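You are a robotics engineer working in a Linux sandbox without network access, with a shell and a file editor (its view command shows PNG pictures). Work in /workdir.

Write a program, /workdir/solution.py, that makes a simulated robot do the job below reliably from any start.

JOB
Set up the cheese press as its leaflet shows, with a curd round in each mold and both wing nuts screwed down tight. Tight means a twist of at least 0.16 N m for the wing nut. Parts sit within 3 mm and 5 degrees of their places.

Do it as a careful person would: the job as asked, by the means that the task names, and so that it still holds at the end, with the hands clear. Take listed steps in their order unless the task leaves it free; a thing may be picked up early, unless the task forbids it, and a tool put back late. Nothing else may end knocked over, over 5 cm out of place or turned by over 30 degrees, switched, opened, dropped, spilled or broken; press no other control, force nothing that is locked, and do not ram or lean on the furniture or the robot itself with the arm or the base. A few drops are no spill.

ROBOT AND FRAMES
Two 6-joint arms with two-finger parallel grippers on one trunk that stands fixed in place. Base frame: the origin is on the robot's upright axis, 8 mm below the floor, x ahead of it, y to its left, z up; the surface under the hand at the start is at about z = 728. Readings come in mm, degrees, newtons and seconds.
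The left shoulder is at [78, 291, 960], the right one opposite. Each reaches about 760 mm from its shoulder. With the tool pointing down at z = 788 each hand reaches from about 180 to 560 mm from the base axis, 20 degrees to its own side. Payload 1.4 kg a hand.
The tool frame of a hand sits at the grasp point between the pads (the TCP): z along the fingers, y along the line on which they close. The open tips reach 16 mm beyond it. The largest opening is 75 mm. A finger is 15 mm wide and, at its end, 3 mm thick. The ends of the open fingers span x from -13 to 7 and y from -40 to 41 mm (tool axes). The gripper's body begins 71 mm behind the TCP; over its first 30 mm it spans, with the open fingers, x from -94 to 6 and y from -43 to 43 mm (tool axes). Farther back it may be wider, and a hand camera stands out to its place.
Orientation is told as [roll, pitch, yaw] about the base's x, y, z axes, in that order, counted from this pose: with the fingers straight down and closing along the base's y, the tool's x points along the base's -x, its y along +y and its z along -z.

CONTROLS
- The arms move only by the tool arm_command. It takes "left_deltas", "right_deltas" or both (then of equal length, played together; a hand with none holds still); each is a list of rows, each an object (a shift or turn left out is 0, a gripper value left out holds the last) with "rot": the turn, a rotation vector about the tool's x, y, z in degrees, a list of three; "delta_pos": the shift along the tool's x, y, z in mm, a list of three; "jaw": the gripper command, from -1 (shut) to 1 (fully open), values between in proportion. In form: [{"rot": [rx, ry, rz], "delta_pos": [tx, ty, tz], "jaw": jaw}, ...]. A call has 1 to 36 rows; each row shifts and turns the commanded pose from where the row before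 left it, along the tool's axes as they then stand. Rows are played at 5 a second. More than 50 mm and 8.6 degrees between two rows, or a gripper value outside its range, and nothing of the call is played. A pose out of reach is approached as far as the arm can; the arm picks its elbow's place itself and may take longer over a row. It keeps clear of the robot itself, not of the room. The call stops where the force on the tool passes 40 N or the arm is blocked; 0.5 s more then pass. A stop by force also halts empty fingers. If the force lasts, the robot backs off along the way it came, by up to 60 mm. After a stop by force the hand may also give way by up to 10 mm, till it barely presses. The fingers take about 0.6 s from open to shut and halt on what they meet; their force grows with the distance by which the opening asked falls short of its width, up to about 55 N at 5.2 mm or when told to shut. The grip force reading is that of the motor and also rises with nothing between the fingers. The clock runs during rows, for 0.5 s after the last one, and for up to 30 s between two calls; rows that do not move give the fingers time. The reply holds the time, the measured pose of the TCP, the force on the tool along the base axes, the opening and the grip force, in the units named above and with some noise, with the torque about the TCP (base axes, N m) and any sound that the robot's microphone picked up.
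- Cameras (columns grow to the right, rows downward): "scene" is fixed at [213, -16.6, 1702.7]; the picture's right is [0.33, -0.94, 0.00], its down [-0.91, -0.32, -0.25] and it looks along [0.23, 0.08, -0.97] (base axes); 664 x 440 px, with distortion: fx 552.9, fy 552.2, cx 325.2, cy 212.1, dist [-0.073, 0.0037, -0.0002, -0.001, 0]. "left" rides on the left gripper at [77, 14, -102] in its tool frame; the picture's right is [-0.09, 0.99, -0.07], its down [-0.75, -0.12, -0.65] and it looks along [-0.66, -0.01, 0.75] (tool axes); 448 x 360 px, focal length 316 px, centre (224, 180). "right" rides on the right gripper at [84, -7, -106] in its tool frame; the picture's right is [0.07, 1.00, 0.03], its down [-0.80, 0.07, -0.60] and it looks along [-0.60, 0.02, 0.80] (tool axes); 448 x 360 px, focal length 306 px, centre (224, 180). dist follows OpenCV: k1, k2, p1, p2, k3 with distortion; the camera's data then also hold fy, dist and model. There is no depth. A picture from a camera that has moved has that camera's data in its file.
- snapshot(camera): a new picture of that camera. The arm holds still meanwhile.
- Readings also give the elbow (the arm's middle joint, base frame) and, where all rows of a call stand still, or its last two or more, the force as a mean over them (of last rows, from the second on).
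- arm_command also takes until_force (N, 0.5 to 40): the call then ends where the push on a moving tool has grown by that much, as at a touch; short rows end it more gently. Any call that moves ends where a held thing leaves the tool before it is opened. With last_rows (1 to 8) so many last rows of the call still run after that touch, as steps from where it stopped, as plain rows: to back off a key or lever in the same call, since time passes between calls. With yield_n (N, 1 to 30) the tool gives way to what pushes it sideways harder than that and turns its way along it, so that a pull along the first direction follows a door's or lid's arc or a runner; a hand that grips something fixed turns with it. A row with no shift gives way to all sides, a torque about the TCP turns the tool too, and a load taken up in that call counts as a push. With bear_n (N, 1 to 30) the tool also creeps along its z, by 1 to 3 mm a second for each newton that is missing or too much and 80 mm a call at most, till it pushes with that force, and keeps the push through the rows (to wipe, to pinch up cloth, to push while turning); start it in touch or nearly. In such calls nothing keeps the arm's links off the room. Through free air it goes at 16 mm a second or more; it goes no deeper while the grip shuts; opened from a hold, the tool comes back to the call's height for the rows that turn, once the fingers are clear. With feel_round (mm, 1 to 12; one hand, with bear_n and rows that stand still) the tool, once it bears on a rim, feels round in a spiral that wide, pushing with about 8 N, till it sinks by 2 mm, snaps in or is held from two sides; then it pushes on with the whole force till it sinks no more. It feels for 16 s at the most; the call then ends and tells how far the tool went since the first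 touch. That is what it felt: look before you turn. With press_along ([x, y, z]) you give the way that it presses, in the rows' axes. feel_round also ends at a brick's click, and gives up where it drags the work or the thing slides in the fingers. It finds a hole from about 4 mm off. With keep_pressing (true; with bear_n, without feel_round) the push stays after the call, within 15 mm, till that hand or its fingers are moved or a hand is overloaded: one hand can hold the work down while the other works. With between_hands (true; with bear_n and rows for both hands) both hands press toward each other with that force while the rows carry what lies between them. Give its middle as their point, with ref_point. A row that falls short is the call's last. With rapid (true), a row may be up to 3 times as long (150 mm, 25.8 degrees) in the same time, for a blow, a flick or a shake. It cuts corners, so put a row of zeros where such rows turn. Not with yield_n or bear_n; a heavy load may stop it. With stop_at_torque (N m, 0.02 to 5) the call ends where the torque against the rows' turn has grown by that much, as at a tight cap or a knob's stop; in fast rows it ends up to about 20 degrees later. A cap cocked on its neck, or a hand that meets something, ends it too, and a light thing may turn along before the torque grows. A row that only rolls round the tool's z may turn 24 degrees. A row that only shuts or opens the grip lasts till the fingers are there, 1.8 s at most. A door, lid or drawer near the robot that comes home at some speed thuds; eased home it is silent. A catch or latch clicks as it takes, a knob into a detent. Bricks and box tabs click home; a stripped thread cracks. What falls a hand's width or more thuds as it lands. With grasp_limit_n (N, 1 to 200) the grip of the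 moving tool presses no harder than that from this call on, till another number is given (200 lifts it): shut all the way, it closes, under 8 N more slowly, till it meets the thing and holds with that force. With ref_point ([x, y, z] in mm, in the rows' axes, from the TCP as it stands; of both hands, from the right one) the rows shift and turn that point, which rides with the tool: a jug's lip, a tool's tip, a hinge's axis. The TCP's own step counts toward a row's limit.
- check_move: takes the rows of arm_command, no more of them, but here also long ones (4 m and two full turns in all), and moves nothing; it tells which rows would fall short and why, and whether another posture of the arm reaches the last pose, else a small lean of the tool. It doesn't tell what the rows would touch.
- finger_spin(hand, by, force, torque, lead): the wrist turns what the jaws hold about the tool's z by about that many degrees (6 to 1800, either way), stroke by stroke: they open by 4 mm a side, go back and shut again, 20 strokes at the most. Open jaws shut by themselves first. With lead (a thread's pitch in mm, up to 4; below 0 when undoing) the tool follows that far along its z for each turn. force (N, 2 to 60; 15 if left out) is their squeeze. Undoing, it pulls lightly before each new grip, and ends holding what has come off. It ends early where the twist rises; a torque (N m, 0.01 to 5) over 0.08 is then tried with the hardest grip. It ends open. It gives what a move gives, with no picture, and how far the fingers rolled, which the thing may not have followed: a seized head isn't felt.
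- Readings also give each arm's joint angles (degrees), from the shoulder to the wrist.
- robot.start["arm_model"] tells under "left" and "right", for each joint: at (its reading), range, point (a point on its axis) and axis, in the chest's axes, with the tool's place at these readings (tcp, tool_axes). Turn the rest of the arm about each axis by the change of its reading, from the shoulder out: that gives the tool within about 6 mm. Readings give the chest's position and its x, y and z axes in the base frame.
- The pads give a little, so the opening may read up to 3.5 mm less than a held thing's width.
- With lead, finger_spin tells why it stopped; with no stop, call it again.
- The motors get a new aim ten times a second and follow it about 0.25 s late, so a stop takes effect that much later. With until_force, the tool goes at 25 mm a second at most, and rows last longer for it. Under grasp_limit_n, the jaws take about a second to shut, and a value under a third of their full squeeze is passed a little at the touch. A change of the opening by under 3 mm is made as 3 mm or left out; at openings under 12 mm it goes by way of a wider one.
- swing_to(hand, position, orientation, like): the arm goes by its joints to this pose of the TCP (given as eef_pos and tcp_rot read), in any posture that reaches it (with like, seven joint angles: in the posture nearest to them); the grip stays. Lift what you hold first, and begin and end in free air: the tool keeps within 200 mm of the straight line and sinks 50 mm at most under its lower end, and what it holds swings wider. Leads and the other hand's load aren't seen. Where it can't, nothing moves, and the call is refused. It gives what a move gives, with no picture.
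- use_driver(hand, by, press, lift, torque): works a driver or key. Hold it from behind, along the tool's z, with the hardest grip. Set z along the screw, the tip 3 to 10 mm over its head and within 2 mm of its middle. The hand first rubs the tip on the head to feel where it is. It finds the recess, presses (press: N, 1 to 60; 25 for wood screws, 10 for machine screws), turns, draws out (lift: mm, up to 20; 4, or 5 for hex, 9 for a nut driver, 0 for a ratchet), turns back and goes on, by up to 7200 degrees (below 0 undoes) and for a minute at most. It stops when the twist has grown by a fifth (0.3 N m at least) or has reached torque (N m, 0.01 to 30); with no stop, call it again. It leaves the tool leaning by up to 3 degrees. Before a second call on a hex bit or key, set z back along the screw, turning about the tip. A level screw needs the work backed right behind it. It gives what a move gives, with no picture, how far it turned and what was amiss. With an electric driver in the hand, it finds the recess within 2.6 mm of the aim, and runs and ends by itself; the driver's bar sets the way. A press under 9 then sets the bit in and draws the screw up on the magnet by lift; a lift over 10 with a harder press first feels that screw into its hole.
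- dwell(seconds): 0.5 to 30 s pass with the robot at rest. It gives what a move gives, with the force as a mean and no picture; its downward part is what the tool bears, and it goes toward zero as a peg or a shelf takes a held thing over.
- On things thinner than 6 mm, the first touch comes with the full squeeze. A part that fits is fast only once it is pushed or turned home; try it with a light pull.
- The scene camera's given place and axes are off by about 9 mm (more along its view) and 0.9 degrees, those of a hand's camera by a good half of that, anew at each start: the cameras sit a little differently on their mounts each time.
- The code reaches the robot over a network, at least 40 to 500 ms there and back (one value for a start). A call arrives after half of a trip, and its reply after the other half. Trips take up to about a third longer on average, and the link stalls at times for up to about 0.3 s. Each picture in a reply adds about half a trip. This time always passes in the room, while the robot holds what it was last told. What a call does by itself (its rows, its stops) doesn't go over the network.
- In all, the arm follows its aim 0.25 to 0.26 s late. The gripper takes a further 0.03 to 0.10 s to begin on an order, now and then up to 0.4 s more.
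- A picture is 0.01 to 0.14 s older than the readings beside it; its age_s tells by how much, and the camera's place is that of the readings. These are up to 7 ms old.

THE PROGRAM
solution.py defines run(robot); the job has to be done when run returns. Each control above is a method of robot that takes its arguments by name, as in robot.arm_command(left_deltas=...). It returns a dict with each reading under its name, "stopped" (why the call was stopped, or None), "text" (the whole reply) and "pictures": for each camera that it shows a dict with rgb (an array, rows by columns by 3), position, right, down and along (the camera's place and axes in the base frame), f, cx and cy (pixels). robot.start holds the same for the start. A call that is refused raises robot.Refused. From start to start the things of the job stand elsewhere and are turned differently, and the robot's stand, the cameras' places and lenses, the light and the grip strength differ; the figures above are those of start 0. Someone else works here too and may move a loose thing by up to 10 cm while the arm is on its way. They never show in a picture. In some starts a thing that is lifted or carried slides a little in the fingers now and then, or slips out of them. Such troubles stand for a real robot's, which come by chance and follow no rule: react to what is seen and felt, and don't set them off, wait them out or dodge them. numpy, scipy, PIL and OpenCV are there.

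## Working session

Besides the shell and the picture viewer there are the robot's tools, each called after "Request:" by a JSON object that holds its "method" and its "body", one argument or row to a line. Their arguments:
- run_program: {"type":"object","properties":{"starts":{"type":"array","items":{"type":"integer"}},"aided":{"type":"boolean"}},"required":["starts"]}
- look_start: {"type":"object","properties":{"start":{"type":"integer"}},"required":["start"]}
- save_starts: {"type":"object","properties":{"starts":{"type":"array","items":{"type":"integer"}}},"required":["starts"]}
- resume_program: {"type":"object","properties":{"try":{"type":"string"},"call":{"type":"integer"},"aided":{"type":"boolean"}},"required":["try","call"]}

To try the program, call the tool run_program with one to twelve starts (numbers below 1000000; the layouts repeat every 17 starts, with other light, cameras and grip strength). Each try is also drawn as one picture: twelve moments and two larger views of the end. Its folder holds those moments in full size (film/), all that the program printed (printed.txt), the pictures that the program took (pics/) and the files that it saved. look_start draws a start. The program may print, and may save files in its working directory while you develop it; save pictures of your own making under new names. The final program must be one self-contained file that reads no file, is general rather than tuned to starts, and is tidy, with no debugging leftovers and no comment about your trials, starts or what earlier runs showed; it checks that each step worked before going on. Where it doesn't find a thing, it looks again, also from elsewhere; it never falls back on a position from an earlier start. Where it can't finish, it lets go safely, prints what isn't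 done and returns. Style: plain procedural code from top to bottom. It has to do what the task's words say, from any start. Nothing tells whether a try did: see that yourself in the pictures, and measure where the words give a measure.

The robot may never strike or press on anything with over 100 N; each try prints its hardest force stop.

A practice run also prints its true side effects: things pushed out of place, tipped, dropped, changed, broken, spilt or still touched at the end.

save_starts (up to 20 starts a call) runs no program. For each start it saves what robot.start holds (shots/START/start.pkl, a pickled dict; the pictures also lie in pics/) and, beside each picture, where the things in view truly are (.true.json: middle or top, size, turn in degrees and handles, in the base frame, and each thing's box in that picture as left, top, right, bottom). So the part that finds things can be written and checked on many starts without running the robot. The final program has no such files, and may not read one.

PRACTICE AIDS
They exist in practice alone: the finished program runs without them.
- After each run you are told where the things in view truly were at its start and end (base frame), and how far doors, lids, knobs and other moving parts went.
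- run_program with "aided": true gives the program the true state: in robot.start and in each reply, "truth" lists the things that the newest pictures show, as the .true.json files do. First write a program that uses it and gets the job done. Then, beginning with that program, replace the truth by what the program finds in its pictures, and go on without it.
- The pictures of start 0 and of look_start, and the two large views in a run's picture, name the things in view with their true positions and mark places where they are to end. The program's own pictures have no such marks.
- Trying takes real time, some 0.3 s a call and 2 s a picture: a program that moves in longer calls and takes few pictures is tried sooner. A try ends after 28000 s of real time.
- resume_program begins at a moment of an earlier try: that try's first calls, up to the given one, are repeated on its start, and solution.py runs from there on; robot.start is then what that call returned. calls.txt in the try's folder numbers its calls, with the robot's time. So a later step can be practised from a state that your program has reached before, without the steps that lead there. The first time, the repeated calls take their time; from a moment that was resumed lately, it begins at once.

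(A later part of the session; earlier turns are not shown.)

```bash
cd /workdir && cat src/p3_shape.py src/p4_move.py
```

```text
# ---------------------------------------------------------------- the parts' shapes

def circle(radius, x=0.0):
    return dict(radius=radius, centre=np.array([x, 0.0]))


def polygon(corners):
    corners = np.array(corners, float)
    normals = unit(np.roll(corners, -1, 0) - corners) @ [[0, -1], [1, 0]]
    normals *= np.sign(dot(normals, corners - corners.mean(0)))[:, None]
    return dict(corners=corners, normals=normals, levels=dot(normals, corners))


def rectangle(length, width):
    return polygon(np.array([[1, 1], [-1, 1], [-1, -1], [1, -1]]) * [length / 2, width / 2])


def solid(section, low, high, holes=(), rotation=np.eye(3), creases=True):
    """A section with holes, drawn out from low to high along the z axis of rotation."""
    return dict(section=section, low=low, high=high, holes=holes, rotation=rotation, creases=creases)


def along_section(section, spacing):
    """Points round a section and the direction in which it runs at each."""
    if 'radius' in section:
        angle = np.linspace(0, 2 * np.pi, max(12, int(6.3 * section['radius'] / spacing)), endpoint=False)
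        out = np.c_[np.cos(angle), np.sin(angle)]
        return section['centre'] + out * section['radius'], out @ [[0, 1], [-1, 0]]
    places, ways = [], []
    for a, b in zip(section['corners'], np.roll(section['corners'], -1, 0)):
        count = max(1, round(norm(b - a) / spacing))
        places += [a + (b - a) * (k + 0.5) / count for k in range(count)]
        ways += [unit(b - a)] * count
    return np.array(places), np.array(ways)


def shape(spacing, *solids):
    """Edge samples (place, direction, radius of a cylinder's outline) and surface points of solids."""
    edges, skin = [], []
    for piece in solids:
        low, high, rotation = piece['low'], piece['high'], piece['rotation']
        count = max(1, round((high - low) / spacing))
        heights = low + (high - low) * (np.arange(count) + 0.5) / count
        section, rows = piece['section'], []
        for outline, z in itertools.product((section, *piece['holes']), (low, high)):
            rows += [(*place, z, *way, 0, 0) for place, way in zip(*along_section(outline, spacing))]
        if 'radius' in section:
            rows += [(*section['centre'], z, *Z, side * section['radius']) for z in heights for side in (1, -1)]
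        elif piece['creases']:
            rows += [(*corner, z, *Z, 0) for z in heights for corner in section['corners']]
        edges.append(np.array(rows) @ block_diag(rotation, rotation, 1).T)
        skin += [rotation @ [*place, z] for place in along_section(section, 9)[0]
                 for z in np.linspace(low, high, 2 + int((high - low) / 12))]
    skin = np.array(skin)
    middle = (skin.min(0) + skin.max(0)) / 2
    return dict(solids=solids, edges=np.vstack(edges), skin=skin, middle=middle,
                height=skin[:, 2].max(), reach=norm(skin - middle, axis=1).max() + 3)


ROD_X, ROD_RADIUS, ROD_TOP, BASE_TOP = 84.4, 3.3, 171.5, 25.0
SEAT_X, SEAT_TOP, PAN_FLOOR, PAN_RIM = 33.5, 5.0, 3.0, 14.0
WING = np.array([[7.5, 1.5], [15.5, 7], [20.1, 14.5], [19.5, 19.5], [14.5, 20.3], [7.5, 12]])
UPRIGHT_PLATE = np.array([X, Z, -Y]).T
SHAPES = {
    'board': shape(12, solid(rectangle(550, 338), -12, -1.2, creases=False)),
    'base': shape(7, solid(rectangle(210.2, 99), 0, BASE_TOP),
                  *[solid(circle(ROD_RADIUS, x), BASE_TOP, ROD_TOP) for x in (ROD_X, -ROD_X)]),
    'pan': shape(6, solid(rectangle(144, 75), 0, PAN_RIM, [rectangle(138.4, 69.4)], creases=False),
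                 solid(rectangle(138.4, 69.4), 1, PAN_FLOOR, creases=False),
                 *[solid(circle(24.6, x), PAN_FLOOR, SEAT_TOP) for x in (SEAT_X, -SEAT_X)],
                 *[solid(circle(9.5, x), 0, 21.3, [circle(4, x)]) for x in (ROD_X, -ROD_X)]),
    'bar': shape(6, solid(rectangle(201.5, 30.6), 0, 17.4, [circle(4, x) for x in (ROD_X, -ROD_X)])),
    'curd': shape(5, solid(circle(23), 2.6, 33.8), solid(circle(20.4), 0, 36.4)),
    'mold': shape(5, solid(circle(27.8), 0, 57.6, [circle(25.6)])),
    'follower': shape(4, solid(circle(23.75), 0, 7.7), solid(circle(11), 7.7, 39.6)),
    'spring': shape(3, solid(circle(8.2), 0.4, 24.7, [circle(5.5)])),
    'washer': shape(3, solid(circle(12), 0, 8.7, [circle(4.6)])),
    'nut': shape(2.5, solid(circle(7.8), 0, 10.5, [circle(4)]),
                 *[solid(polygon(WING * [side, 1]), -1.4, 1.4, rotation=UPRIGHT_PLATE, creases=False)
                   for side in (1, -1)]),
}


def new_thing(kind, pose):
    return dict(kind=kind, pose=pose, size=np.full(3, WORLD['scale']), score=0.0)


def sized(thing):
    return thing['pose'] * np.r_[thing['size'], 1]


def middle(thing):
    return point(sized(thing), SHAPES[thing['kind']]['middle'])


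def section_distance(section, places):
    if 'radius' in section:
        return norm(places - section['centre'], axis=-1) - section['radius']
    return (places @ section['normals'].T - section['levels']).max(-1)


def distance(thing, points):
    """How far each point is from the thing; below zero inside it."""
    local, least = carry(inv(sized(thing)), points), np.inf
    for piece in SHAPES[thing['kind']]['solids']:
        p = local @ piece['rotation']
        flat = section_distance(piece['section'], p[..., :2])
        for hole in piece['holes']:
            flat = np.maximum(flat, -section_distance(hole, p[..., :2]))
        tall = np.maximum(piece['low'] - p[..., 2], p[..., 2] - piece['high'])
        least = np.minimum(least, np.where((flat > 0) & (tall > 0), np.hypot(flat, tall), np.maximum(flat, tall)))
    return least


def section_span(section, start, way):
    """Where lines enter and leave a section, in multiples of way."""
    if 'radius' in section:
        start = start - section['centre']
        a, b = dot(way, way) + 1e-12, dot(start, way)
        half = np.sqrt(np.maximum(b * b - a * (dot(start, start) - section['radius'] ** 2), 0))
        return (-b - half) / a, (-b + half) / a
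    rate = way @ section['normals'].T + 1e-12
    meet = (section['levels'] - start @ section['normals'].T) / rate
    return np.where(rate < 0, meet, -1e6).max(-1), np.where(rate > 0, meet, 1e6).min(-1)


def hides(thing, points, eyes):
    """Whether the thing stands between each point and its eye."""
    back = inv(sized(thing))
    start = carry(back, points)
    way = carry(back, eyes) - start
    length, inside = norm(way, axis=-1), 0
    for piece in SHAPES[thing['kind']]['solids']:
        p, w = start @ piece['rotation'], way / length[..., None] @ piece['rotation'] + 1e-12
        a, b = (piece['low'] - p[..., 2]) / w[..., 2], (piece['high'] - p[..., 2]) / w[..., 2]
        first, last = np.maximum(np.minimum(a, b), 0), np.minimum(np.maximum(a, b), length)
        for section in (piece['section'], *piece['holes']):
            enter, leave = section_span(section, p[..., :2], w[..., :2])
            through = np.maximum(np.minimum(leave, last) - np.maximum(enter, first), 0)
            inside = inside + (through if section is piece['section'] else -through)
    return inside > 0.6


# ---------------------------------------------------------------- fitting shapes to pictures

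def visible_edges(thing, views, others):
    """The thing's edge samples that show: view number, place and direction in the thing's frame."""
    pose, edges = sized(thing), SHAPES[thing['kind']]['edges']
    eyes = np.array([view['pose'][:3, 3] for view in views])
    to_eye = carry(inv(pose), eyes)[:, None] - edges[:, :3]
    sideways = cross(edges[:, 3:6], to_eye)
    lean = np.minimum(abs(edges[:, 6:]) / (norm(sideways, axis=-1, keepdims=True) + 1e-9), 1)
    local = edges[:, :3] + (unit(sideways) * edges[:, 6:] * np.sqrt(1 - lean ** 2)
                            + unit(cross(sideways, edges[:, 3:6])) * abs(edges[:, 6:]) * lean)
    points = carry(pose, local)
    shown = np.array([sample(view['free'], project(view, p[None])[0])[0] > 0.9 for view, p in zip(views, points)])
    number, index = np.nonzero(shown & (lean[..., 0] < 0.8) & (norm(sideways, axis=-1) > 0.1 * norm(to_eye, axis=-1)))
    keep = ~hides(thing, points[number, index], eyes[number])
    centre = middle(thing)
    for other in others:
        away = middle(other) - centre
        aside = norm(cross(unit(eyes - centre), away), axis=1).min()
        if other is not thing and aside < SHAPES[thing['kind']]['reach'] + SHAPES[other['kind']]['reach']:
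            keep &= ~hides(other, points[number, index], eyes[number])
    return number[keep], local[number[keep], index[keep]], edges[index[keep], 3:6]


def find_edges(views, number, points, ways, reach):
    """Looks to both sides of each edge sample for an edge in its picture.

    Gives how many pixels off the edge lies, how clear it is (0 to 1), and the pixels per mm
    by which a shift of the sample moves it toward that side.
    """
    poses = np.array([view['pose'] for view in views])[number]
    focal = np.array([view['f'] for view in views])[number, None]
    local = np.einsum('ni,nij->nj', points - poses[:, :3, 3], poses[:, :3, :3])
    depth = np.maximum(local[:, 2:], 1)
    plane = cross(local, np.einsum('ni,nij->nj', ways, poses[:, :3, :3]))
    plane /= norm(plane[:, :2], axis=1, keepdims=True) + 1e-9
    normal = plane[:, :2]
    steps = np.arange(-np.ceil(reach) - 1, np.ceil(reach) + 2)
    pixels = (local[:, :2] / depth * focal)[:, None] + steps[:, None] * normal[:, None]
    field = np.zeros(pixels.shape, np.float32)
    for k in np.unique(number):
        at = pixels[number == k] + views[k]['centre']
        field[number == k] = sample(views[k]['edges'], at) * sample(views[k]['free'], at)[..., None]
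    response = dot(field, np.c_[normal[:, 0] ** 2 - normal[:, 1] ** 2, 2 * normal[:, 0] * normal[:, 1]][:, None])
    before, here, after = response[:, :-2], np.maximum(response[:, 1:-1], 0), response[:, 2:]
    clear = here ** 2 / (here ** 2 + 1) * here ** 2 / (dot(field, field)[:, 1:-1] + 1e-9)
    clear *= (here > before) & (here >= after)
    best = np.arange(len(points)), (clear * np.exp(-(steps[1:-1] / reach) ** 2)).argmax(1)
    bend = np.maximum(2 * here[best] - before[best] - after[best], 1e-6)
    offset = steps[1:-1][best[1]] + np.clip((after[best] - before[best]) / (2 * bend), -0.5, 0.5)
    return offset, clear[best], np.einsum('nij,nj->ni', poses[:, :3, :3], plane) * focal / depth


def freedom(shift, rise, lean, spin, grow=1e-5):
    """How far a fit may move a thing: a covariance of its shift, turn and three scales."""
    return block_diag(np.diag(np.square([shift, shift, rise, lean, lean, spin])),
                      grow ** 2 * np.ones((3, 3)) + 1e-10 * np.eye(3))


def fit(things, freedoms, views, reaches=(8, 6, 4, 3, 2, 2), slack=1.0, others=()):
    """Moves the things till their edges lie on those of the pictures, and scores them.

    Each camera may be off by slack mm (one number, or one for each view). A thing's entry
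    'rides' names an earlier thing that it is fixed to.
    """
    count = 9 * len(things)
    prior = block_diag(*map(inv, freedoms), np.diag(np.repeat(np.ones(len(views)) * slack, 3) ** -2.0))
    state = np.zeros(len(prior))
    lead = [next((j for j, t in enumerate(things) if t is thing.get('rides')), k) for k, thing in enumerate(things)]
    for round_number, reach in enumerate((*reaches, 2)):
        if round_number % 3 == 0 or round_number == len(reaches):
            samples = [visible_edges(thing, views, [*things, *others]) for thing in things]
        slopes, offsets, clears = [], [], []
        pivots = [middle(things[k]) for k in lead]
        for thing, k, pivot, (number, local, ways) in zip(things, lead, pivots, samples):
            pose = sized(thing)
            points = carry(pose, local)
            offset, clear, pull = find_edges(views, number, points - state[count:].reshape(-1, 3)[number],
                                             ways @ pose[:3, :3].T, reach)
            slope = np.zeros((len(points), len(state)))
            slope[:, 9 * k:9 * k + 9] = np.c_[pull, np.radians(cross(points - pivot, pull)), pull @ pose[:3, :3] * local]
            slope[np.arange(len(points))[:, None], count + 3 * number[:, None] + np.arange(3)] = -pull
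            slopes.append(slope), offsets.append(offset), clears.append(clear)
            support = clear * np.exp(-(offset / np.maximum(1.2, 0.8 * norm(pull, axis=1))) ** 2)
            thing['shown'] = np.bincount(number, minlength=len(views))
            thing['scores'] = np.bincount(number, support, len(views)) / (thing['shown'] + 2)
            thing['score'] = support.sum() / (len(support) + 10)
        if round_number == len(reaches):
            return
        slope, offset, clear = np.vstack(slopes), np.concatenate(offsets), np.concatenate(clears)
        step = np.zeros(len(state))
        for tolerance in (reach, reach / 2, reach / 3):
            weighted = slope.T * clear / (1 + ((offset - slope @ step) / tolerance) ** 2) ** 2 / (1 + tolerance ** 2)
            step = np.linalg.solve(weighted @ slope + prior, weighted @ offset - prior @ state)
        state += step
        for thing, k, pivot in zip(things, lead, pivots):
            shift, rotation, grow = step[9 * k:9 * k + 9].reshape(3, 3)
            thing['pose'] = frame(pivot + shift, turn(rotation)) @ frame(-pivot) @ thing['pose']
            thing['size'] = thing['size'] * (1 + grow)


# ---------------------------------------------------------------- moving an arm

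FRICTION = np.array([0.25, 1.0, 0.55, 0.6, 0.55, 0.55])
OPENING = 75.0


def note(reply):
    for hand, arm in ARMS.items():
        arm.update(angles=read_angles(reply, hand), width=reply[hand + '_grip_width'],
                   force=np.array(reply[hand + '_contact_force']),
                   torque=np.array(reply[hand + '_wrist_torque']))
        arm['posture'] = true_angles(hand, arm['angles'], arm['way'])
        arm['tool'] = tool_at(hand, arm['posture'])
        if arm['held']:
            arm['held']['pose'] = arm['tool'] @ arm['hold']


def tool_at(hand, posture):
    return chain(hand, posture, foot_error(hand))[-1]


def posture_for(hand, tool):
    return inverse(hand, inv(foot_error(hand)) @ tool)


def rows_through(hand, commands):
    poses = forward(hand, np.vstack([ARMS[hand]['command'], commands]))
    return [dict(delta_pos=step[:3, 3].round(4).tolist(), rot=turn_of(step[:3, :3]).round(4).tolist())
            for step in inv(poses[:-1]) @ poses[1:]]


def send(hand, commands, **options):
    """Plays motor commands, one a row. Gives the reason of a stop, or None."""
    arm = ARMS[hand]
    for first in range(0, len(commands), 36):
        rows = rows_through(hand, commands[first:first + 36])
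        rows[0]['jaw'] = 2 * arm['opening'] / OPENING - 1
        reply = WORLD['robot'].arm_command(**{hand + '_deltas': rows}, **options)
        arm['command'] = commands[first + len(rows) - 1]
        note(reply)
        if reply['stopped']:
            arm['command'] = arm['angles']
            return reply['stopped']
        if 'out of reach' in reply['text']:
            restart_command(hand, reply)
            return 'out of reach'
    return None


def restart_command(hand, reply):
    """Makes the measured pose the commanded one, after a call that left the command unknown."""
    ARMS[hand]['command'] = read_angles(reply, hand)
    try:
        note(WORLD['robot'].swing_to(hand=hand, position=reply[hand + '_eef_pos'],
                                     orientation=reply[hand + '_tcp_rot']))
    except WORLD['robot'].Refused:
        note(reply)


def subdivide(hand, postures, step):
    """The postures of a way, without its first, with no more than step mm between two."""
    fine = []
    for a, b in zip(postures, postures[1:]):
        tools = forward(hand, np.linspace(a, b, 9))
        moves = inv(tools[:-1]) @ tools[1:]
        turns = np.degrees(norm(moves[:, :3, :3] - np.eye(3), axis=(1, 2)) / np.sqrt(2))
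        most = 8 * max(norm(moves[:, :3, 3], axis=1).max(), 5.8 * turns.max())
        fine += list(np.linspace(a, b, int(max(most, 4 * abs(b - a).max()) / step) + 2)[1:])
    return np.array(fine)


def follow(hand, postures, step=44, rest=2, free=True, **options):
    """Goes through true postures, leading each joint by what its friction holds it back.

    What a move in free air falls short by corrects the friction and sag expected from then on.
    """
    arm = ARMS[hand]
    commands, before = [arm['command']], arm['posture']
    for posture in subdivide(hand, [arm['posture'], *postures], step):
        arm['way'] = np.clip(arm['way'] + (posture - before) / 0.15, -1, 1)
        before, aim = posture, motor_angles(hand, posture) + GEAR_LAG * arm['way']
        commands.append(np.clip(aim + arm['friction'] * arm['way'] + arm['sag'], LOWEST - 1, HIGHEST + 1))
    moved = abs(aim - arm['angles']) > 0.8
    commands = subdivide(hand, commands, 48)
    stopped = send(hand, np.vstack([commands] + [commands[-1]] * rest), **options)
    if free and rest and not stopped:
        short = np.clip(aim - arm['angles'], -3, 3) * moved
        arm['sag'] = arm['sag'] + short - 0.8 * np.clip(short, -0.3, 0.3)
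        arm['friction'] = np.maximum(arm['friction'] + 0.15 * np.clip(short, -0.4, 0.4) * arm['way'], 0)
    return stopped


def set_jaws(hand, opening, force=200):
    ARMS[hand]['opening'] = min(opening, OPENING)
    send(hand, np.tile(ARMS[hand]['command'], (3, 1)), grasp_limit_n=force)


def look(hand):
    arm = ARMS[hand]
    picture = WORLD['robot'].snapshot(camera=hand)['pictures'][hand]
    return make_view(hand, picture, arm['angles'], arm['way'], arm['width'])


def begin(robot):
    WORLD.update(robot=robot, level=np.eye(4), scale=1.0, doubt=0.03, things=[])
    for hand in HANDS:
        angles = read_angles(robot.start, hand)
        ARMS[hand] = dict(calibration=CALIBRATION, command=angles, way=np.zeros(6), friction=FRICTION,
                          sag=np.zeros(6), cast=np.zeros(3), opening=OPENING, held=None,
                          mount=inv(forward(hand, angles)) @ camera_pose(robot.start['pictures'][hand]))
    note(robot.start)


MIRROR = {'left': np.ones(6), 'right': np.array([-1, 1, 1, 1, -1, -1])}
HOME = np.array([0, -15, 22, -12, 0, 0])
SURVEY = np.array([[-4, 1, 13, -13, 0, 4], [-6, 20, -8, -12, 0, -54], [-6, -4, 24, -46, -2, -93],
                   [-15, 12, 3, -29, -20, -89], [-36, 21, -3, -46, -2, -108], [-34, 41, -40, -8, -21, -27],
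                   [-32, 18, -6, -13, 0, 77], [-31, 3, 12, -33, 18, 95], [-52, 33, -28, -7, 14, 50],
                   [-39, 18, -2, -6, -2, 9], [-42, -5, 23, -22, 26, 13], [-4, -10, 26, -25, -29, 10]])


def survey():
    """Overlapping pictures of the whole work place from both hands, high above all things."""
    views = []
    for hand in HANDS:
        follow(hand, [HOME * MIRROR[hand]])
    for hand in HANDS:
        for posture in SURVEY * MIRROR[hand]:
            follow(hand, [posture], rest=3)
            views.append(look(hand))
        follow(hand, [HOME * MIRROR[hand]])
    return views
```

```bash
cd /workdir && cat src/p5_find.py src/p6_plan.py
```

```text
# ---------------------------------------------------------------- finding the board and the parts

CELL = 3.0
PLAN = np.dstack(np.meshgrid(np.arange(120, 820, CELL), np.arange(-480, 480, CELL), indexing='ij'))
TABLE_HEIGHT = 728
# Turns logarithms of red, green and blue into brightness, redness and yellowness.
TONE = np.array([[1 / 3, 1, 0], [1 / 3, -1, 1], [1 / 3, 0, -1]], np.float32)


def at_height(places, height):
    return np.concatenate([places[..., :2], (np.zeros(places.shape[:-1]) + height)[..., None]], -1)


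def tones_at(views, points):
    """What colour each view shows at an array (rows, columns) of points; NaN where it shows none."""
    tones = []
    for view in views:
        pixels = project(view, points)[0]
        tones.append(np.where(sample(view['free'], pixels)[..., None] > 0.9,
                              sample(view['colour'], pixels) @ TONE - ARMS[view['hand']]['cast'], np.nan))
    return np.array(tones)


def share(flags, tones):
    """In what share of the views that show a place the flag is set."""
    return flags.sum(0) / (np.isfinite(tones[..., 0]).sum(0) + 0.5)


def board_guess(views, height):
    tones = tones_at(views, at_height(PLAN, height))
    centre = (abs(PLAN - [450, 0]) < [130, 200]).all(-1)
    usual = np.zeros((len(views), 1, 1, 3))
    for hand in HANDS:
        own = np.array([view['hand'] == hand for view in views])
        seen = tones[own][:, centre].reshape(-1, 3)
        usual[own] = np.median(seen[seen[:, 1] < np.nanmedian(seen[:, 1])], 0)
    like = share(norm((tones - usual) * [0.3, 1, 1], axis=-1) < 0.15, tones) > 0.4
    labels, _ = ndimage.label(ndimage.binary_opening(like, iterations=2))
    cells = PLAN[labels == 1 + np.bincount(labels.ravel())[1:].argmax()]
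    place, sides, angle = cv2.minAreaRect(cells.astype(np.float32))
    board = new_thing('board', frame([*place, height], turn(Z * (angle + 90 * (sides[1] > sides[0])))))
    board['size'] = np.array([(max(sides) + CELL) / 550, (min(sides) + CELL) / 338, 1])
    return board


def find_board(views):
    """Fits the work board and turns the frame of reference so that the board lies level."""
    loose = np.diag(np.square([20, 20, 20, 2, 2, 3, 0.05, 0.05, 0.01]))
    boards = [board_guess(views, TABLE_HEIGHT + rise) for rise in (-15, -5, 5, 15, 25)]
    for board in boards:
        fit([board], [loose], views, (9, 7, 6, 5, 4, 3, 3, 2, 2), 0.5)
    board = WORLD['board'] = max(boards, key=lambda thing: thing['score'])
    place = board['pose'][:3, 3]
    WORLD['level'] = frame(place, turn(np.degrees(cross(board['pose'][:3, 2], Z)))) @ frame(-place)
    board['pose'] = WORLD['level'] @ board['pose']
    for view in views:
        locate_camera(view)
    top = at_height(PLAN, place[2])
    for hand in HANDS:
        tones = tones_at([view for view in views if view['hand'] == hand], top)
        ARMS[hand]['cast'] = np.nanmedian(tones[:, off_board(PLAN) < 0], (0, 1))


BOARD_THICKNESS = 12.0
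COUNTS = {'base': 1, 'pan': 1, 'bar': 1, 'curd': 2, 'mold': 2, 'follower': 2, 'spring': 2, 'washer': 2, 'nut': 2}
# Each kind's tone against the board's, and how far it may differ from that.
TONES = {'base': ([-.2, .62, .7], [.6, .1, .28]), 'pan': ([.5, .25, .11], [.25, .06, .07]),
         'bar': ([-.2, .58, .57], [.6, .1, .2]), 'curd': ([0, .4, .77], [.7, .09, .2]),
         'mold': ([-.1, .25, .16], [.45, .06, .07]), 'follower': ([-.6, .62, .62], [.7, .1, .18]),
         'spring': ([-.8, -.25, -.45], [.6, .17, .15]), 'washer': ([-.95, .27, .06], [.35, .08, .07]),
         'nut': ([-.3, .26, .08], [.8, .08, .1])}
# The ways in which a kind can rest: its rotation, and after what turn about the upright it looks the same.
STANDING, LYING = (np.eye(3), 1), (turn(X * 90), 180)
RESTS = {'base': [(np.eye(3), 180)], 'pan': [(np.eye(3), 180)], 'bar': [(np.eye(3), 180), LYING],
         'curd': [STANDING, LYING], 'mold': [STANDING, LYING], 'spring': [STANDING, LYING],
         'follower': [STANDING, (turn(X * 112), 360)], 'washer': [STANDING],
         'nut': [(np.eye(3), 180), *[(turn(X * 90) @ turn(Z * roll), 360) for roll in (18, -18)]]}


def off_board(places):
    """How far places lie outside the board's outline; below zero on the board."""
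    board = WORLD['board']
    local = (places[..., :2] - board['pose'][:2, 3]) @ board['pose'][:2, :2]
    return (abs(local) - board['size'][:2] * [275, 169]).max(-1)


def ground(places):
    return WORLD['board']['pose'][2, 3] - BOARD_THICKNESS * (off_board(places) > 0)


def likeness(kind, tones):
    usual, spread = TONES[kind]
    return np.nan_to_num(1 / (1 + (norm((tones - usual) / spread, axis=-1) / 2.3) ** 6))


def best_views(views, place, count):
    """The nearest views that show a place and its surroundings."""
    around = place + 20 * np.array([[X, -X, Y, -Y, 0 * X]])
    worth = np.array([sample(view['free'], project(view, around)[0]).mean() ** 2 / norm(view['pose'][:3, 3] - place)
                      for view in views])
    return [views[k] for k in np.argsort(-worth)[:count] if worth[k] > 0]


def edge_maps(view):
    """For eight directions: how clearly an edge of that direction runs near each pixel."""
    if 'bins' not in view:
        field = view['edges'] * view['free'][..., None]
        maps = []
        for angle in np.arange(8) * np.pi / 4:
            here = np.maximum(field @ np.float32([np.cos(angle), np.sin(angle)]), 0) ** 2
            clear = here / (here + 2) * here / (dot(field, field) + 1e-9)
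            maps.append(cv2.GaussianBlur(cv2.dilate(clear, np.ones((3, 3))), (0, 0), 1.0))
        view['bins'] = np.array(maps) - 0.7 * cv2.GaussianBlur(np.mean(maps, 0), (0, 0), 8)
        view['bins'] = np.where(view['free'] > 0, view['bins'], 0.15).astype(np.float16)
    return view['bins']


def match_shifts(thing, shifts, views):
    """How well the thing's edges meet those of the pictures at each of many shifts."""
    number, local, ways = visible_edges(thing, views, ())
    pose, total, count = sized(thing), np.zeros(len(shifts)), 10
    for k, view in enumerate(views):
        own = np.flatnonzero(number == k)
        own = own[::len(own) // 40 + 1]
        rotation, maps = view['pose'][:3, :3], edge_maps(view)
        points = (carry(pose, local[own]) - view['pose'][:3, 3]) @ rotation
        normal = cross(points, ways[own] @ pose[:3, :3].T @ rotation)
        direction = np.round(np.arctan2(normal[:, 1], normal[:, 0]) * 8 / np.pi).astype(int) % 8
        x, y, z = (points.T[:, :, None] + (shifts @ rotation).T[:, None]).astype(np.float32)
        column = (x / z * view['f'] + view['centre'][0] + 0.5).astype(int).clip(0, maps.shape[2] - 1)
        row = (y / z * view['f'] + view['centre'][1] + 0.5).astype(int).clip(0, maps.shape[1] - 1)
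        total += maps[direction[:, None], row, column].sum(0, np.float32)
        count += len(own)
    return total / count


def resting(kind, rotation, place):
    """A thing so turned, with its middle over a place and its lowest point at that place's height."""
    thing = new_thing(kind, frame(rotation=rotation))
    lowest = carry(sized(thing), SHAPES[kind]['skin'])[:, 2].min()
    thing['pose'][:3, 3] = place - [*middle(thing)[:2], lowest]
    return thing


def guesses(kind, cells, views):
    """For each way of resting, the best of some neighbouring cells to put such a thing on."""
    centre = cells.mean(0)
    outward = unit(np.array([*(off_board(centre + np.eye(2)) - off_board(centre)), 0]))
    on_edge = abs(off_board(cells)) < 0.6 * SHAPES[kind]['reach']
    found = []
    for (rotation, period), lean in itertools.product(RESTS[kind], (0, 14, 27)):
        places = at_height(cells, ground(cells))
        if lean:
            places = at_height(cells[on_edge], WORLD['board']['pose'][2, 3] - BOARD_THICKNESS)
        if not len(places) or (lean and period > 1):
            continue
        for spin in np.arange(0, period, min(360 / SHAPES[kind]['reach'], 18)):
            thing = resting(kind, turn(cross(Z, outward) * lean) @ turn(Z * spin) @ rotation, places.mean(0))
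            scores = match_shifts(thing, places - places.mean(0), views)
            thing['pose'][:3, 3] += places[scores.argmax()] - places.mean(0)
            thing['score'] = scores.max()
            found.append(thing)
    return sorted(found, key=lambda thing: -thing['score'])[:3]


def coloured_right(thing, views):
    """In what share of the pictures the thing's inside has the colour of its kind."""
    skin = SHAPES[thing['kind']]['skin']
    inside = SHAPES[thing['kind']]['middle'] * 0.3 + skin * 0.7
    tones = tones_at(views, carry(sized(thing), inside)[None]).reshape(-1, 3)
    return share(likeness(thing['kind'], tones), tones)


def overlap(thing, others):
    skin = carry(sized(thing), SHAPES[thing['kind']]['skin'])
    return any(norm(middle(other) - middle(thing)) < 12 or (distance(other, skin) < 0).mean() > 0.12 for other in others)


def bare_ground(views):
    """The cells of the plan in which some pictures show the plain board or table."""
    points = at_height(PLAN, ground(PLAN))
    tones = tones_at(views, points)
    beside = off_board(PLAN)
    table = np.nanmedian(tones[:, (beside > 8) & (beside < 30)], (0, 1))
    plain = norm((tones - (beside > 0)[..., None] * table) * [0.22, 1, 1], axis=-1) < 0.14
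    for k, view in enumerate(views):
        busy = cv2.dilate(norm(view['edges'], axis=2), np.ones((5, 5)))
        plain[k] &= sample(busy, project(view, points)[0]) < 1.5
    return share(plain, tones)


def detect(kind, views, area, others):
    """The things of a kind that the views show in an area of the plan, the likeliest first."""
    height = {'nut': 7, 'follower': 12}.get(kind, min(SHAPES[kind]['middle'][2], 22))
    points = at_height(PLAN, ground(PLAN) + height)
    tones = tones_at(views, points)
    blur = {'base': 22, 'pan': 16, 'bar': 7, 'curd': 7, 'mold': 8, 'follower': 6}.get(kind, 2)
    likely = area & (ndimage.gaussian_filter(share(likeness(kind, tones), tones), blur / CELL)
                     > (0.35 if blur == 2 else 0.55))
    for other in others:
        likely[likely] = distance(other, points[likely]) > 3
    cells, rough = PLAN[likely], []
    tiles = np.unique(cells // 60, axis=0, return_inverse=True)[1].ravel()
    for tile in np.unique(tiles):
        near = best_views(views, points[likely][tiles == tile].mean(0), 6)
        rough += guesses(kind, cells[tiles == tile], near) if near else []
    rough = sorted(rough, key=lambda thing: -thing['score'])[:20]
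    for thing in rough:
        near = best_views(views, middle(thing), 10)
        thing['rough'] = thing['score']
        fit([thing], [freedom(6, 3, 8, 10, WORLD['doubt'])], near, (5, 4, 3, 3, 2, 2), others=others)
        thing['colour'] = coloured_right(thing, near)
        thing['worth'] = (thing['score'] + thing['rough']) / 2 * min(1, 0.4 + thing['colour'])
        thing['views'] = near[:6]
    found = []
    for thing in sorted(rough, key=lambda thing: -thing['worth']):
        if not overlap(thing, [*others, *found]):
            found.append(thing)
    return found


# ---------------------------------------------------------------- planning ways and grips

# Balls that cover an arm with some room to spare: link, place on it, radius.
ARM_BALLS = [*[(1, (0, 0, z), 55) for z in (130, 200, 264)], *[(2, (x, 0, 55), 48) for x in (40, 95, 150, 200, 245)],
             *[(3, (x, 0, -74), 42) for x in (0, 35, 65)], (3, (30, 0, -35), 42),
             *[(6, (-44, 0, z), 37) for z in (-100, -125, -150)],
             *[(6, (x, y, -74), 17) for x in np.linspace(-83, -9, 5) for y in np.linspace(-38, 38, 5)],
             *[(6, (x, 0, -125), 16) for x in (0, 20, 40, 60)]]
CAMERA_RADIUS = 20
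PLATE_FRONT, PLATE_LOW, PLATE_HIGH, WIDEST = 162, 796, 862, 475


def finger_balls(opening):
    balls = []
    for z in (14.7, 11, 6, 0, -8, -18, -30, -43, -54):
        least, most, _, back = (np.interp(-z, -FINGER[:, 0], column) for column in FINGER.T[1:])
        count = 2 + int((most - least - back) / max(0.7 * back, 5))
        balls += [(x, side * (opening + back) / 2, z, back / 2) for side in (1, -1)
                  for x in np.linspace(least + back / 2, most - back / 2, count)]
    return np.array(balls)


def arm_balls(hand, postures, opening, loaded=True):
    """The places (posture, ball, xyz) and radii of balls that cover an arm and what it holds."""
    arm, links = ARMS[hand], chain(hand, postures, foot_error(hand))
    on_tool = [finger_balls(opening), [[*point(mount(hand), -13 * Z), CAMERA_RADIUS]]]
    if loaded and arm['held']:
        skin = carry(arm['hold'], SHAPES[arm['held']['kind']]['skin'] * arm['held']['size'])
        on_tool.append(np.c_[skin, np.zeros(len(skin))])
    on_tool = np.vstack(on_tool)
    places = [carry(links[link], np.array([place], float)) for link, place, _ in ARM_BALLS]
    return (np.concatenate([carry(links[6], on_tool[:, :3]), *places], -2),
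            np.r_[on_tool[:, 3], [radius for _, _, radius in ARM_BALLS]])


def map_clutter(bare):
    """A cautious guess at the height of whatever stands beside and behind the board."""
    board, points = WORLD['board'], at_height(PLAN, ground(PLAN) + 10)
    ahead = board['pose'][:2, 1] * np.sign(board['pose'][0, 1])
    behind = (PLAN - board['pose'][:2, 3]) @ ahead > -169 * board['size'][1]
    clutter = ndimage.binary_opening((bare < 0.15) & (off_board(PLAN) > 5) & behind, iterations=2)
    for thing in WORLD['things']:
        clutter &= distance(thing, points) > 25
    breadth = ndimage.maximum_filter(ndimage.distance_transform_edt(clutter), 25) * CELL
    WORLD['clutter'] = np.maximum(clutter * np.minimum(1.5 * breadth, 60), behind * (off_board(PLAN) - 130))


def clearance(hand, postures, opening, things, loaded=True, floor=1):
    """The least gap between the arm and its surroundings in each posture.

    Gaps to the ground count floor times, so that fingers which must go near it aren't held against a grip.
    """
    arm, other = ARMS[hand], ARMS[OTHER[hand]]
    points, radii = arm_balls(hand, postures, opening, loaded)
    above = points[..., 2] - WORLD['board']['pose'][2, 3]
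    cells = np.clip(((points[..., :2] - PLAN[0, 0]) / CELL).astype(int), 0, np.array(PLAN.shape[:2]) - 1)
    clutter = WORLD['clutter'][cells[..., 0], cells[..., 1]]
    as_read = forward(hand, postures + arm['angles'] - arm['posture']) @ inv(tool_at(hand, postures))
    x, y, z = np.moveaxis(carry(as_read, points), -1, 0)
    gaps = np.min([np.where(clutter > 0, above + BOARD_THICKNESS - clutter, 99), WIDEST - abs(y),
                   np.hypot(np.maximum(x - PLATE_FRONT, 0), z - np.clip(z, PLATE_LOW, PLATE_HIGH)),
                   np.maximum(np.hypot(x - 60, abs(y) - 300) - 60, abs(z - 920) - 70)], 0)
    for thing in things:
        near = norm(points - middle(thing), axis=-1) < SHAPES[thing['kind']]['reach'] + radii + 30
        gaps[near] = np.minimum(gaps[near], distance(thing, points[near]))
    places, sizes = arm_balls(OTHER[hand], other['posture'], other['width'])
    near = ((points > places.min(0) - 110) & (points < places.max(0) + 110)).all(-1)
    gaps[near] = np.minimum(gaps[near], (cdist(points[near], places) - sizes).min(1))
    to_ground = np.minimum(np.maximum(above, off_board(points)), above + BOARD_THICKNESS) - radii
    return np.minimum(gaps - radii, np.maximum(to_ground, floor * to_ground)).min(1)


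def joint_room(postures):
    """How many degrees the joint nearest to its limit has left; below zero if out of reach."""
    room = np.minimum(postures - LOWEST, HIGHEST - postures).min(-1)
    return np.nan_to_num(np.minimum(room, (postures[..., 2] + 66) / 2), nan=-99)


def room(hand, postures):
    return joint_room(postures - ARMS[hand]['calibration'][:6])


def lying_about():
    return [thing for thing in WORLD['things'] if all(thing is not arm['held'] for arm in ARMS.values())]


def travel(hand, goal, rest=2):
    """Takes the shortest of many ways to a posture that keeps clear of everything."""
    arm, chance = ARMS[hand], np.random.default_rng(0)
    start, ways = arm['posture'], [[]]
    for _ in range(400):
        marks = np.sort(chance.choice([0, 0, 0.2, 0.5, 0.8, 1, 1], chance.integers(1, 4)))
        stops = start + np.outer(marks, goal - start)
        inward, upward = chance.random((2, len(stops), 1)) ** 1.5
        stops += (HOME - stops) * [0, 1, 1, 1, 0.5, 0] * inward - upward * [0, 40, 0, 0, 0, 0]
        if room(hand, stops).min() > 0 and stops[:, 1].min() > -35:
            ways.append(list(stops))
    ways.sort(key=lambda way: sum(norm(step * [1, 1, 1, 0.7, 0.5, 0.3]) + 5 for step in np.diff([start, *way, goal], axis=0)))
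    best, best_gap = [], -np.inf
    for way in ways:
        postures = np.vstack([start, subdivide(hand, [start, *way, goal], 20)])
        gaps = clearance(hand, postures, arm['width'], lying_about())
        gone = 5.0 * np.arange(len(gaps))
        gap = (gaps - np.minimum(np.minimum(gaps[0] + gone, gaps[-1] + gone[::-1]) - 5, 22)).min()
        if gap > best_gap:
            best, best_gap = way, gap
        if gap >= 0:
            break
    if best_gap < -18:
        raise RuntimeError(f'no free way for the {hand} arm')
    stopped = follow(hand, [*np.repeat(best, 2, 0), goal], rest=rest)
    if stopped:
        raise RuntimeError(f'the {hand} arm was stopped: {stopped}')


def slide(hand, tool, step=12, **options):
    """Moves the tool to a pose along a straight line."""
    start = ARMS[hand]['tool']
    shift, rotation = tool[:3, 3] - start[:3, 3], turn_of(tool[:3, :3] @ start[:3, :3].T)
    count = 1 + int(max(norm(shift), 3 * norm(rotation)) / (0.9 * step))
    tools = [frame(start[:3, 3] + shift * part, turn(rotation * part) @ start[:3, :3])
             for part in np.linspace(0, 1, count + 1)[1:]]
    postures = posture_for(hand, np.array(tools))
    if room(hand, postures[-1]) < -4:
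        raise RuntimeError(f'the {hand} arm does not reach')
    return follow(hand, postures[np.isfinite(postures).all(1)], step * 2, **options)


def grip_on(place, depth, rotation):
    """A tool pose in a thing's frame that has a place between the fingers, depth mm past the TCP."""
    return frame(place, rotation @ DOWN) @ frame([-np.interp(depth, [0, 13], [-2, 2]), 0, -depth])


# Where each kind is held: place, depth between the fingers, turn of the hand, width, handicap.
HANDLES = {
    'base': [((ROD_X, 0, z), -2, turn(Z * spin), 2 * ROD_RADIUS, 3 * abs(np.cos(np.radians(spin))))
             for z in (110, 150) for spin in range(0, 360, 30)],
    'pan': [((x, 36.2, 10), 11, turn(Z * spin), 3, abs(x) / 8) for x in range(-32, 33, 8) for spin in (0, 180)],
    'bar': [((x, 0, 10), 8, turn(0 * Z), 30.6, abs(x) / 8) for x in range(-36, 37, 12)],
    'curd': [((0, 0, 22), depth, turn(0 * Z), 46, depth / 3) for depth in (6, 12)],
    'mold': [((0, 0, z), 6, turn(0 * Z), 55.7, (46 - z) / 7) for z in (46, 32)],
    'follower': [((0, 0, 32), 7, turn(0 * Z), 22, 0)],
    'spring': [((0, 0, z), depth, turn(0 * Z), 17, depth / 2) for z, depth in ((15, 8), (15, 12))],
    'washer': [((0, 0, 5.2), 12.5, turn(0 * Z), 24, 0)],
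    'nut': [((0, 0, 5.5), 12.5, turn(0 * Z), 15.5, 0), ((0, 0, 16), 9, turn(Z * 90), 40, 0),
            *[((0, 0, 5.2), 10, turn(X * 90) @ turn(Z * spin), 10.5, 12) for spin in (0, 180)]]}
STEEPEST = {'pan': 30, 'bar': 40, 'washer': 50, 'nut': 50, 'base': 80}


def grips(kind):
    """The ways to hold a kind: the tool's pose in its frame, the width held, and a handicap."""
    steepest, scale = STEEPEST.get(kind, 110), WORLD['scale']
    found = [(grip_on(np.array(place) * scale, depth, rotation @ turn(Y * pitch)), width * scale,
              handicap + abs(pitch) / (30 if kind == 'base' else 10))
             for place, depth, rotation, width, handicap in HANDLES[kind]
             for pitch in range(-steepest, steepest + 1, 5 if steepest == 50 else 10)]
    return [np.array(column) for column in zip(*found)]


def symmetries(thing):
    """The turns in its own frame that leave a thing looking the same."""
    kind, centre = thing['kind'], SHAPES[thing['kind']]['middle'] * Z * thing['size']
    spins = range(0, 360, 15 if RESTS[kind][0] is STANDING else 180)
    flips = (0, 180) if kind in ('bar', 'curd', 'mold', 'spring', 'washer') else (0,)
    return np.array([frame(centre, turn(Z * spin) @ turn(X * flip)) @ frame(-centre) for flip in flips for spin in spins])


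def way_out(tools):
    """The direction in which open fingers leave a thing: between upward and backward."""
    closing = tools[..., :3, 1]
    return unit(Z - closing * closing[..., 2:] - tools[..., :3, 2])


def shifted(poses, shift):
    moved = poses.copy()
    moved[..., :3, 3] += shift
    return moved


def rate_tools(hand, tools, shifts, opening, things):
    """How good each tool pose is, when the hand must pass through its shifted copies."""
    postures = np.array([posture_for(hand, shifted(tools, shift)) for shift in shifts])
    spare = room(hand, postures).min(0)
    gaps = np.where(spare > 0, 7.0, -4)
    for stage in postures:
        left = gaps > -4
        if left.any():
            gaps[left] = np.minimum(gaps[left], clearance(hand, stage[left], opening, things, False, 4))
    worth = -12 * np.exp(-gaps / 2.5) - 12 / (np.clip(spare, 0, 12) + 2) - abs(postures[0, :, 5]) / 120
    return np.where(gaps > -4, worth, -np.inf)


def rate_grips(hand, thing, poses, heights, slack, things):
    """For each grip on a thing at any of these poses: the best tool pose and its worth.

    The fingers stand open by slack; the hand comes from the given heights, or along its way out if none.
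    """
    holds, widths, _ = grips(thing['kind'])
    copies = (np.array(poses)[:, None] @ symmetries(thing)).reshape(-1, 4, 4)
    tools = copies @ holds[:, None]
    worth = np.full(tools.shape[:2], -np.inf)
    for width in np.unique(widths):
        chosen = (widths == width)[:, None] & (tools[..., 2, 2] < -0.1)
        shifts = [Z * height for height in heights] or [way_out(tools[chosen]) * back for back in (0, 15, 45)]
        worth[chosen] = rate_tools(hand, tools[chosen], shifts, min(width + slack, OPENING), things)
    return tools[np.arange(len(tools)), worth.argmax(1)], worth.max(1)
```

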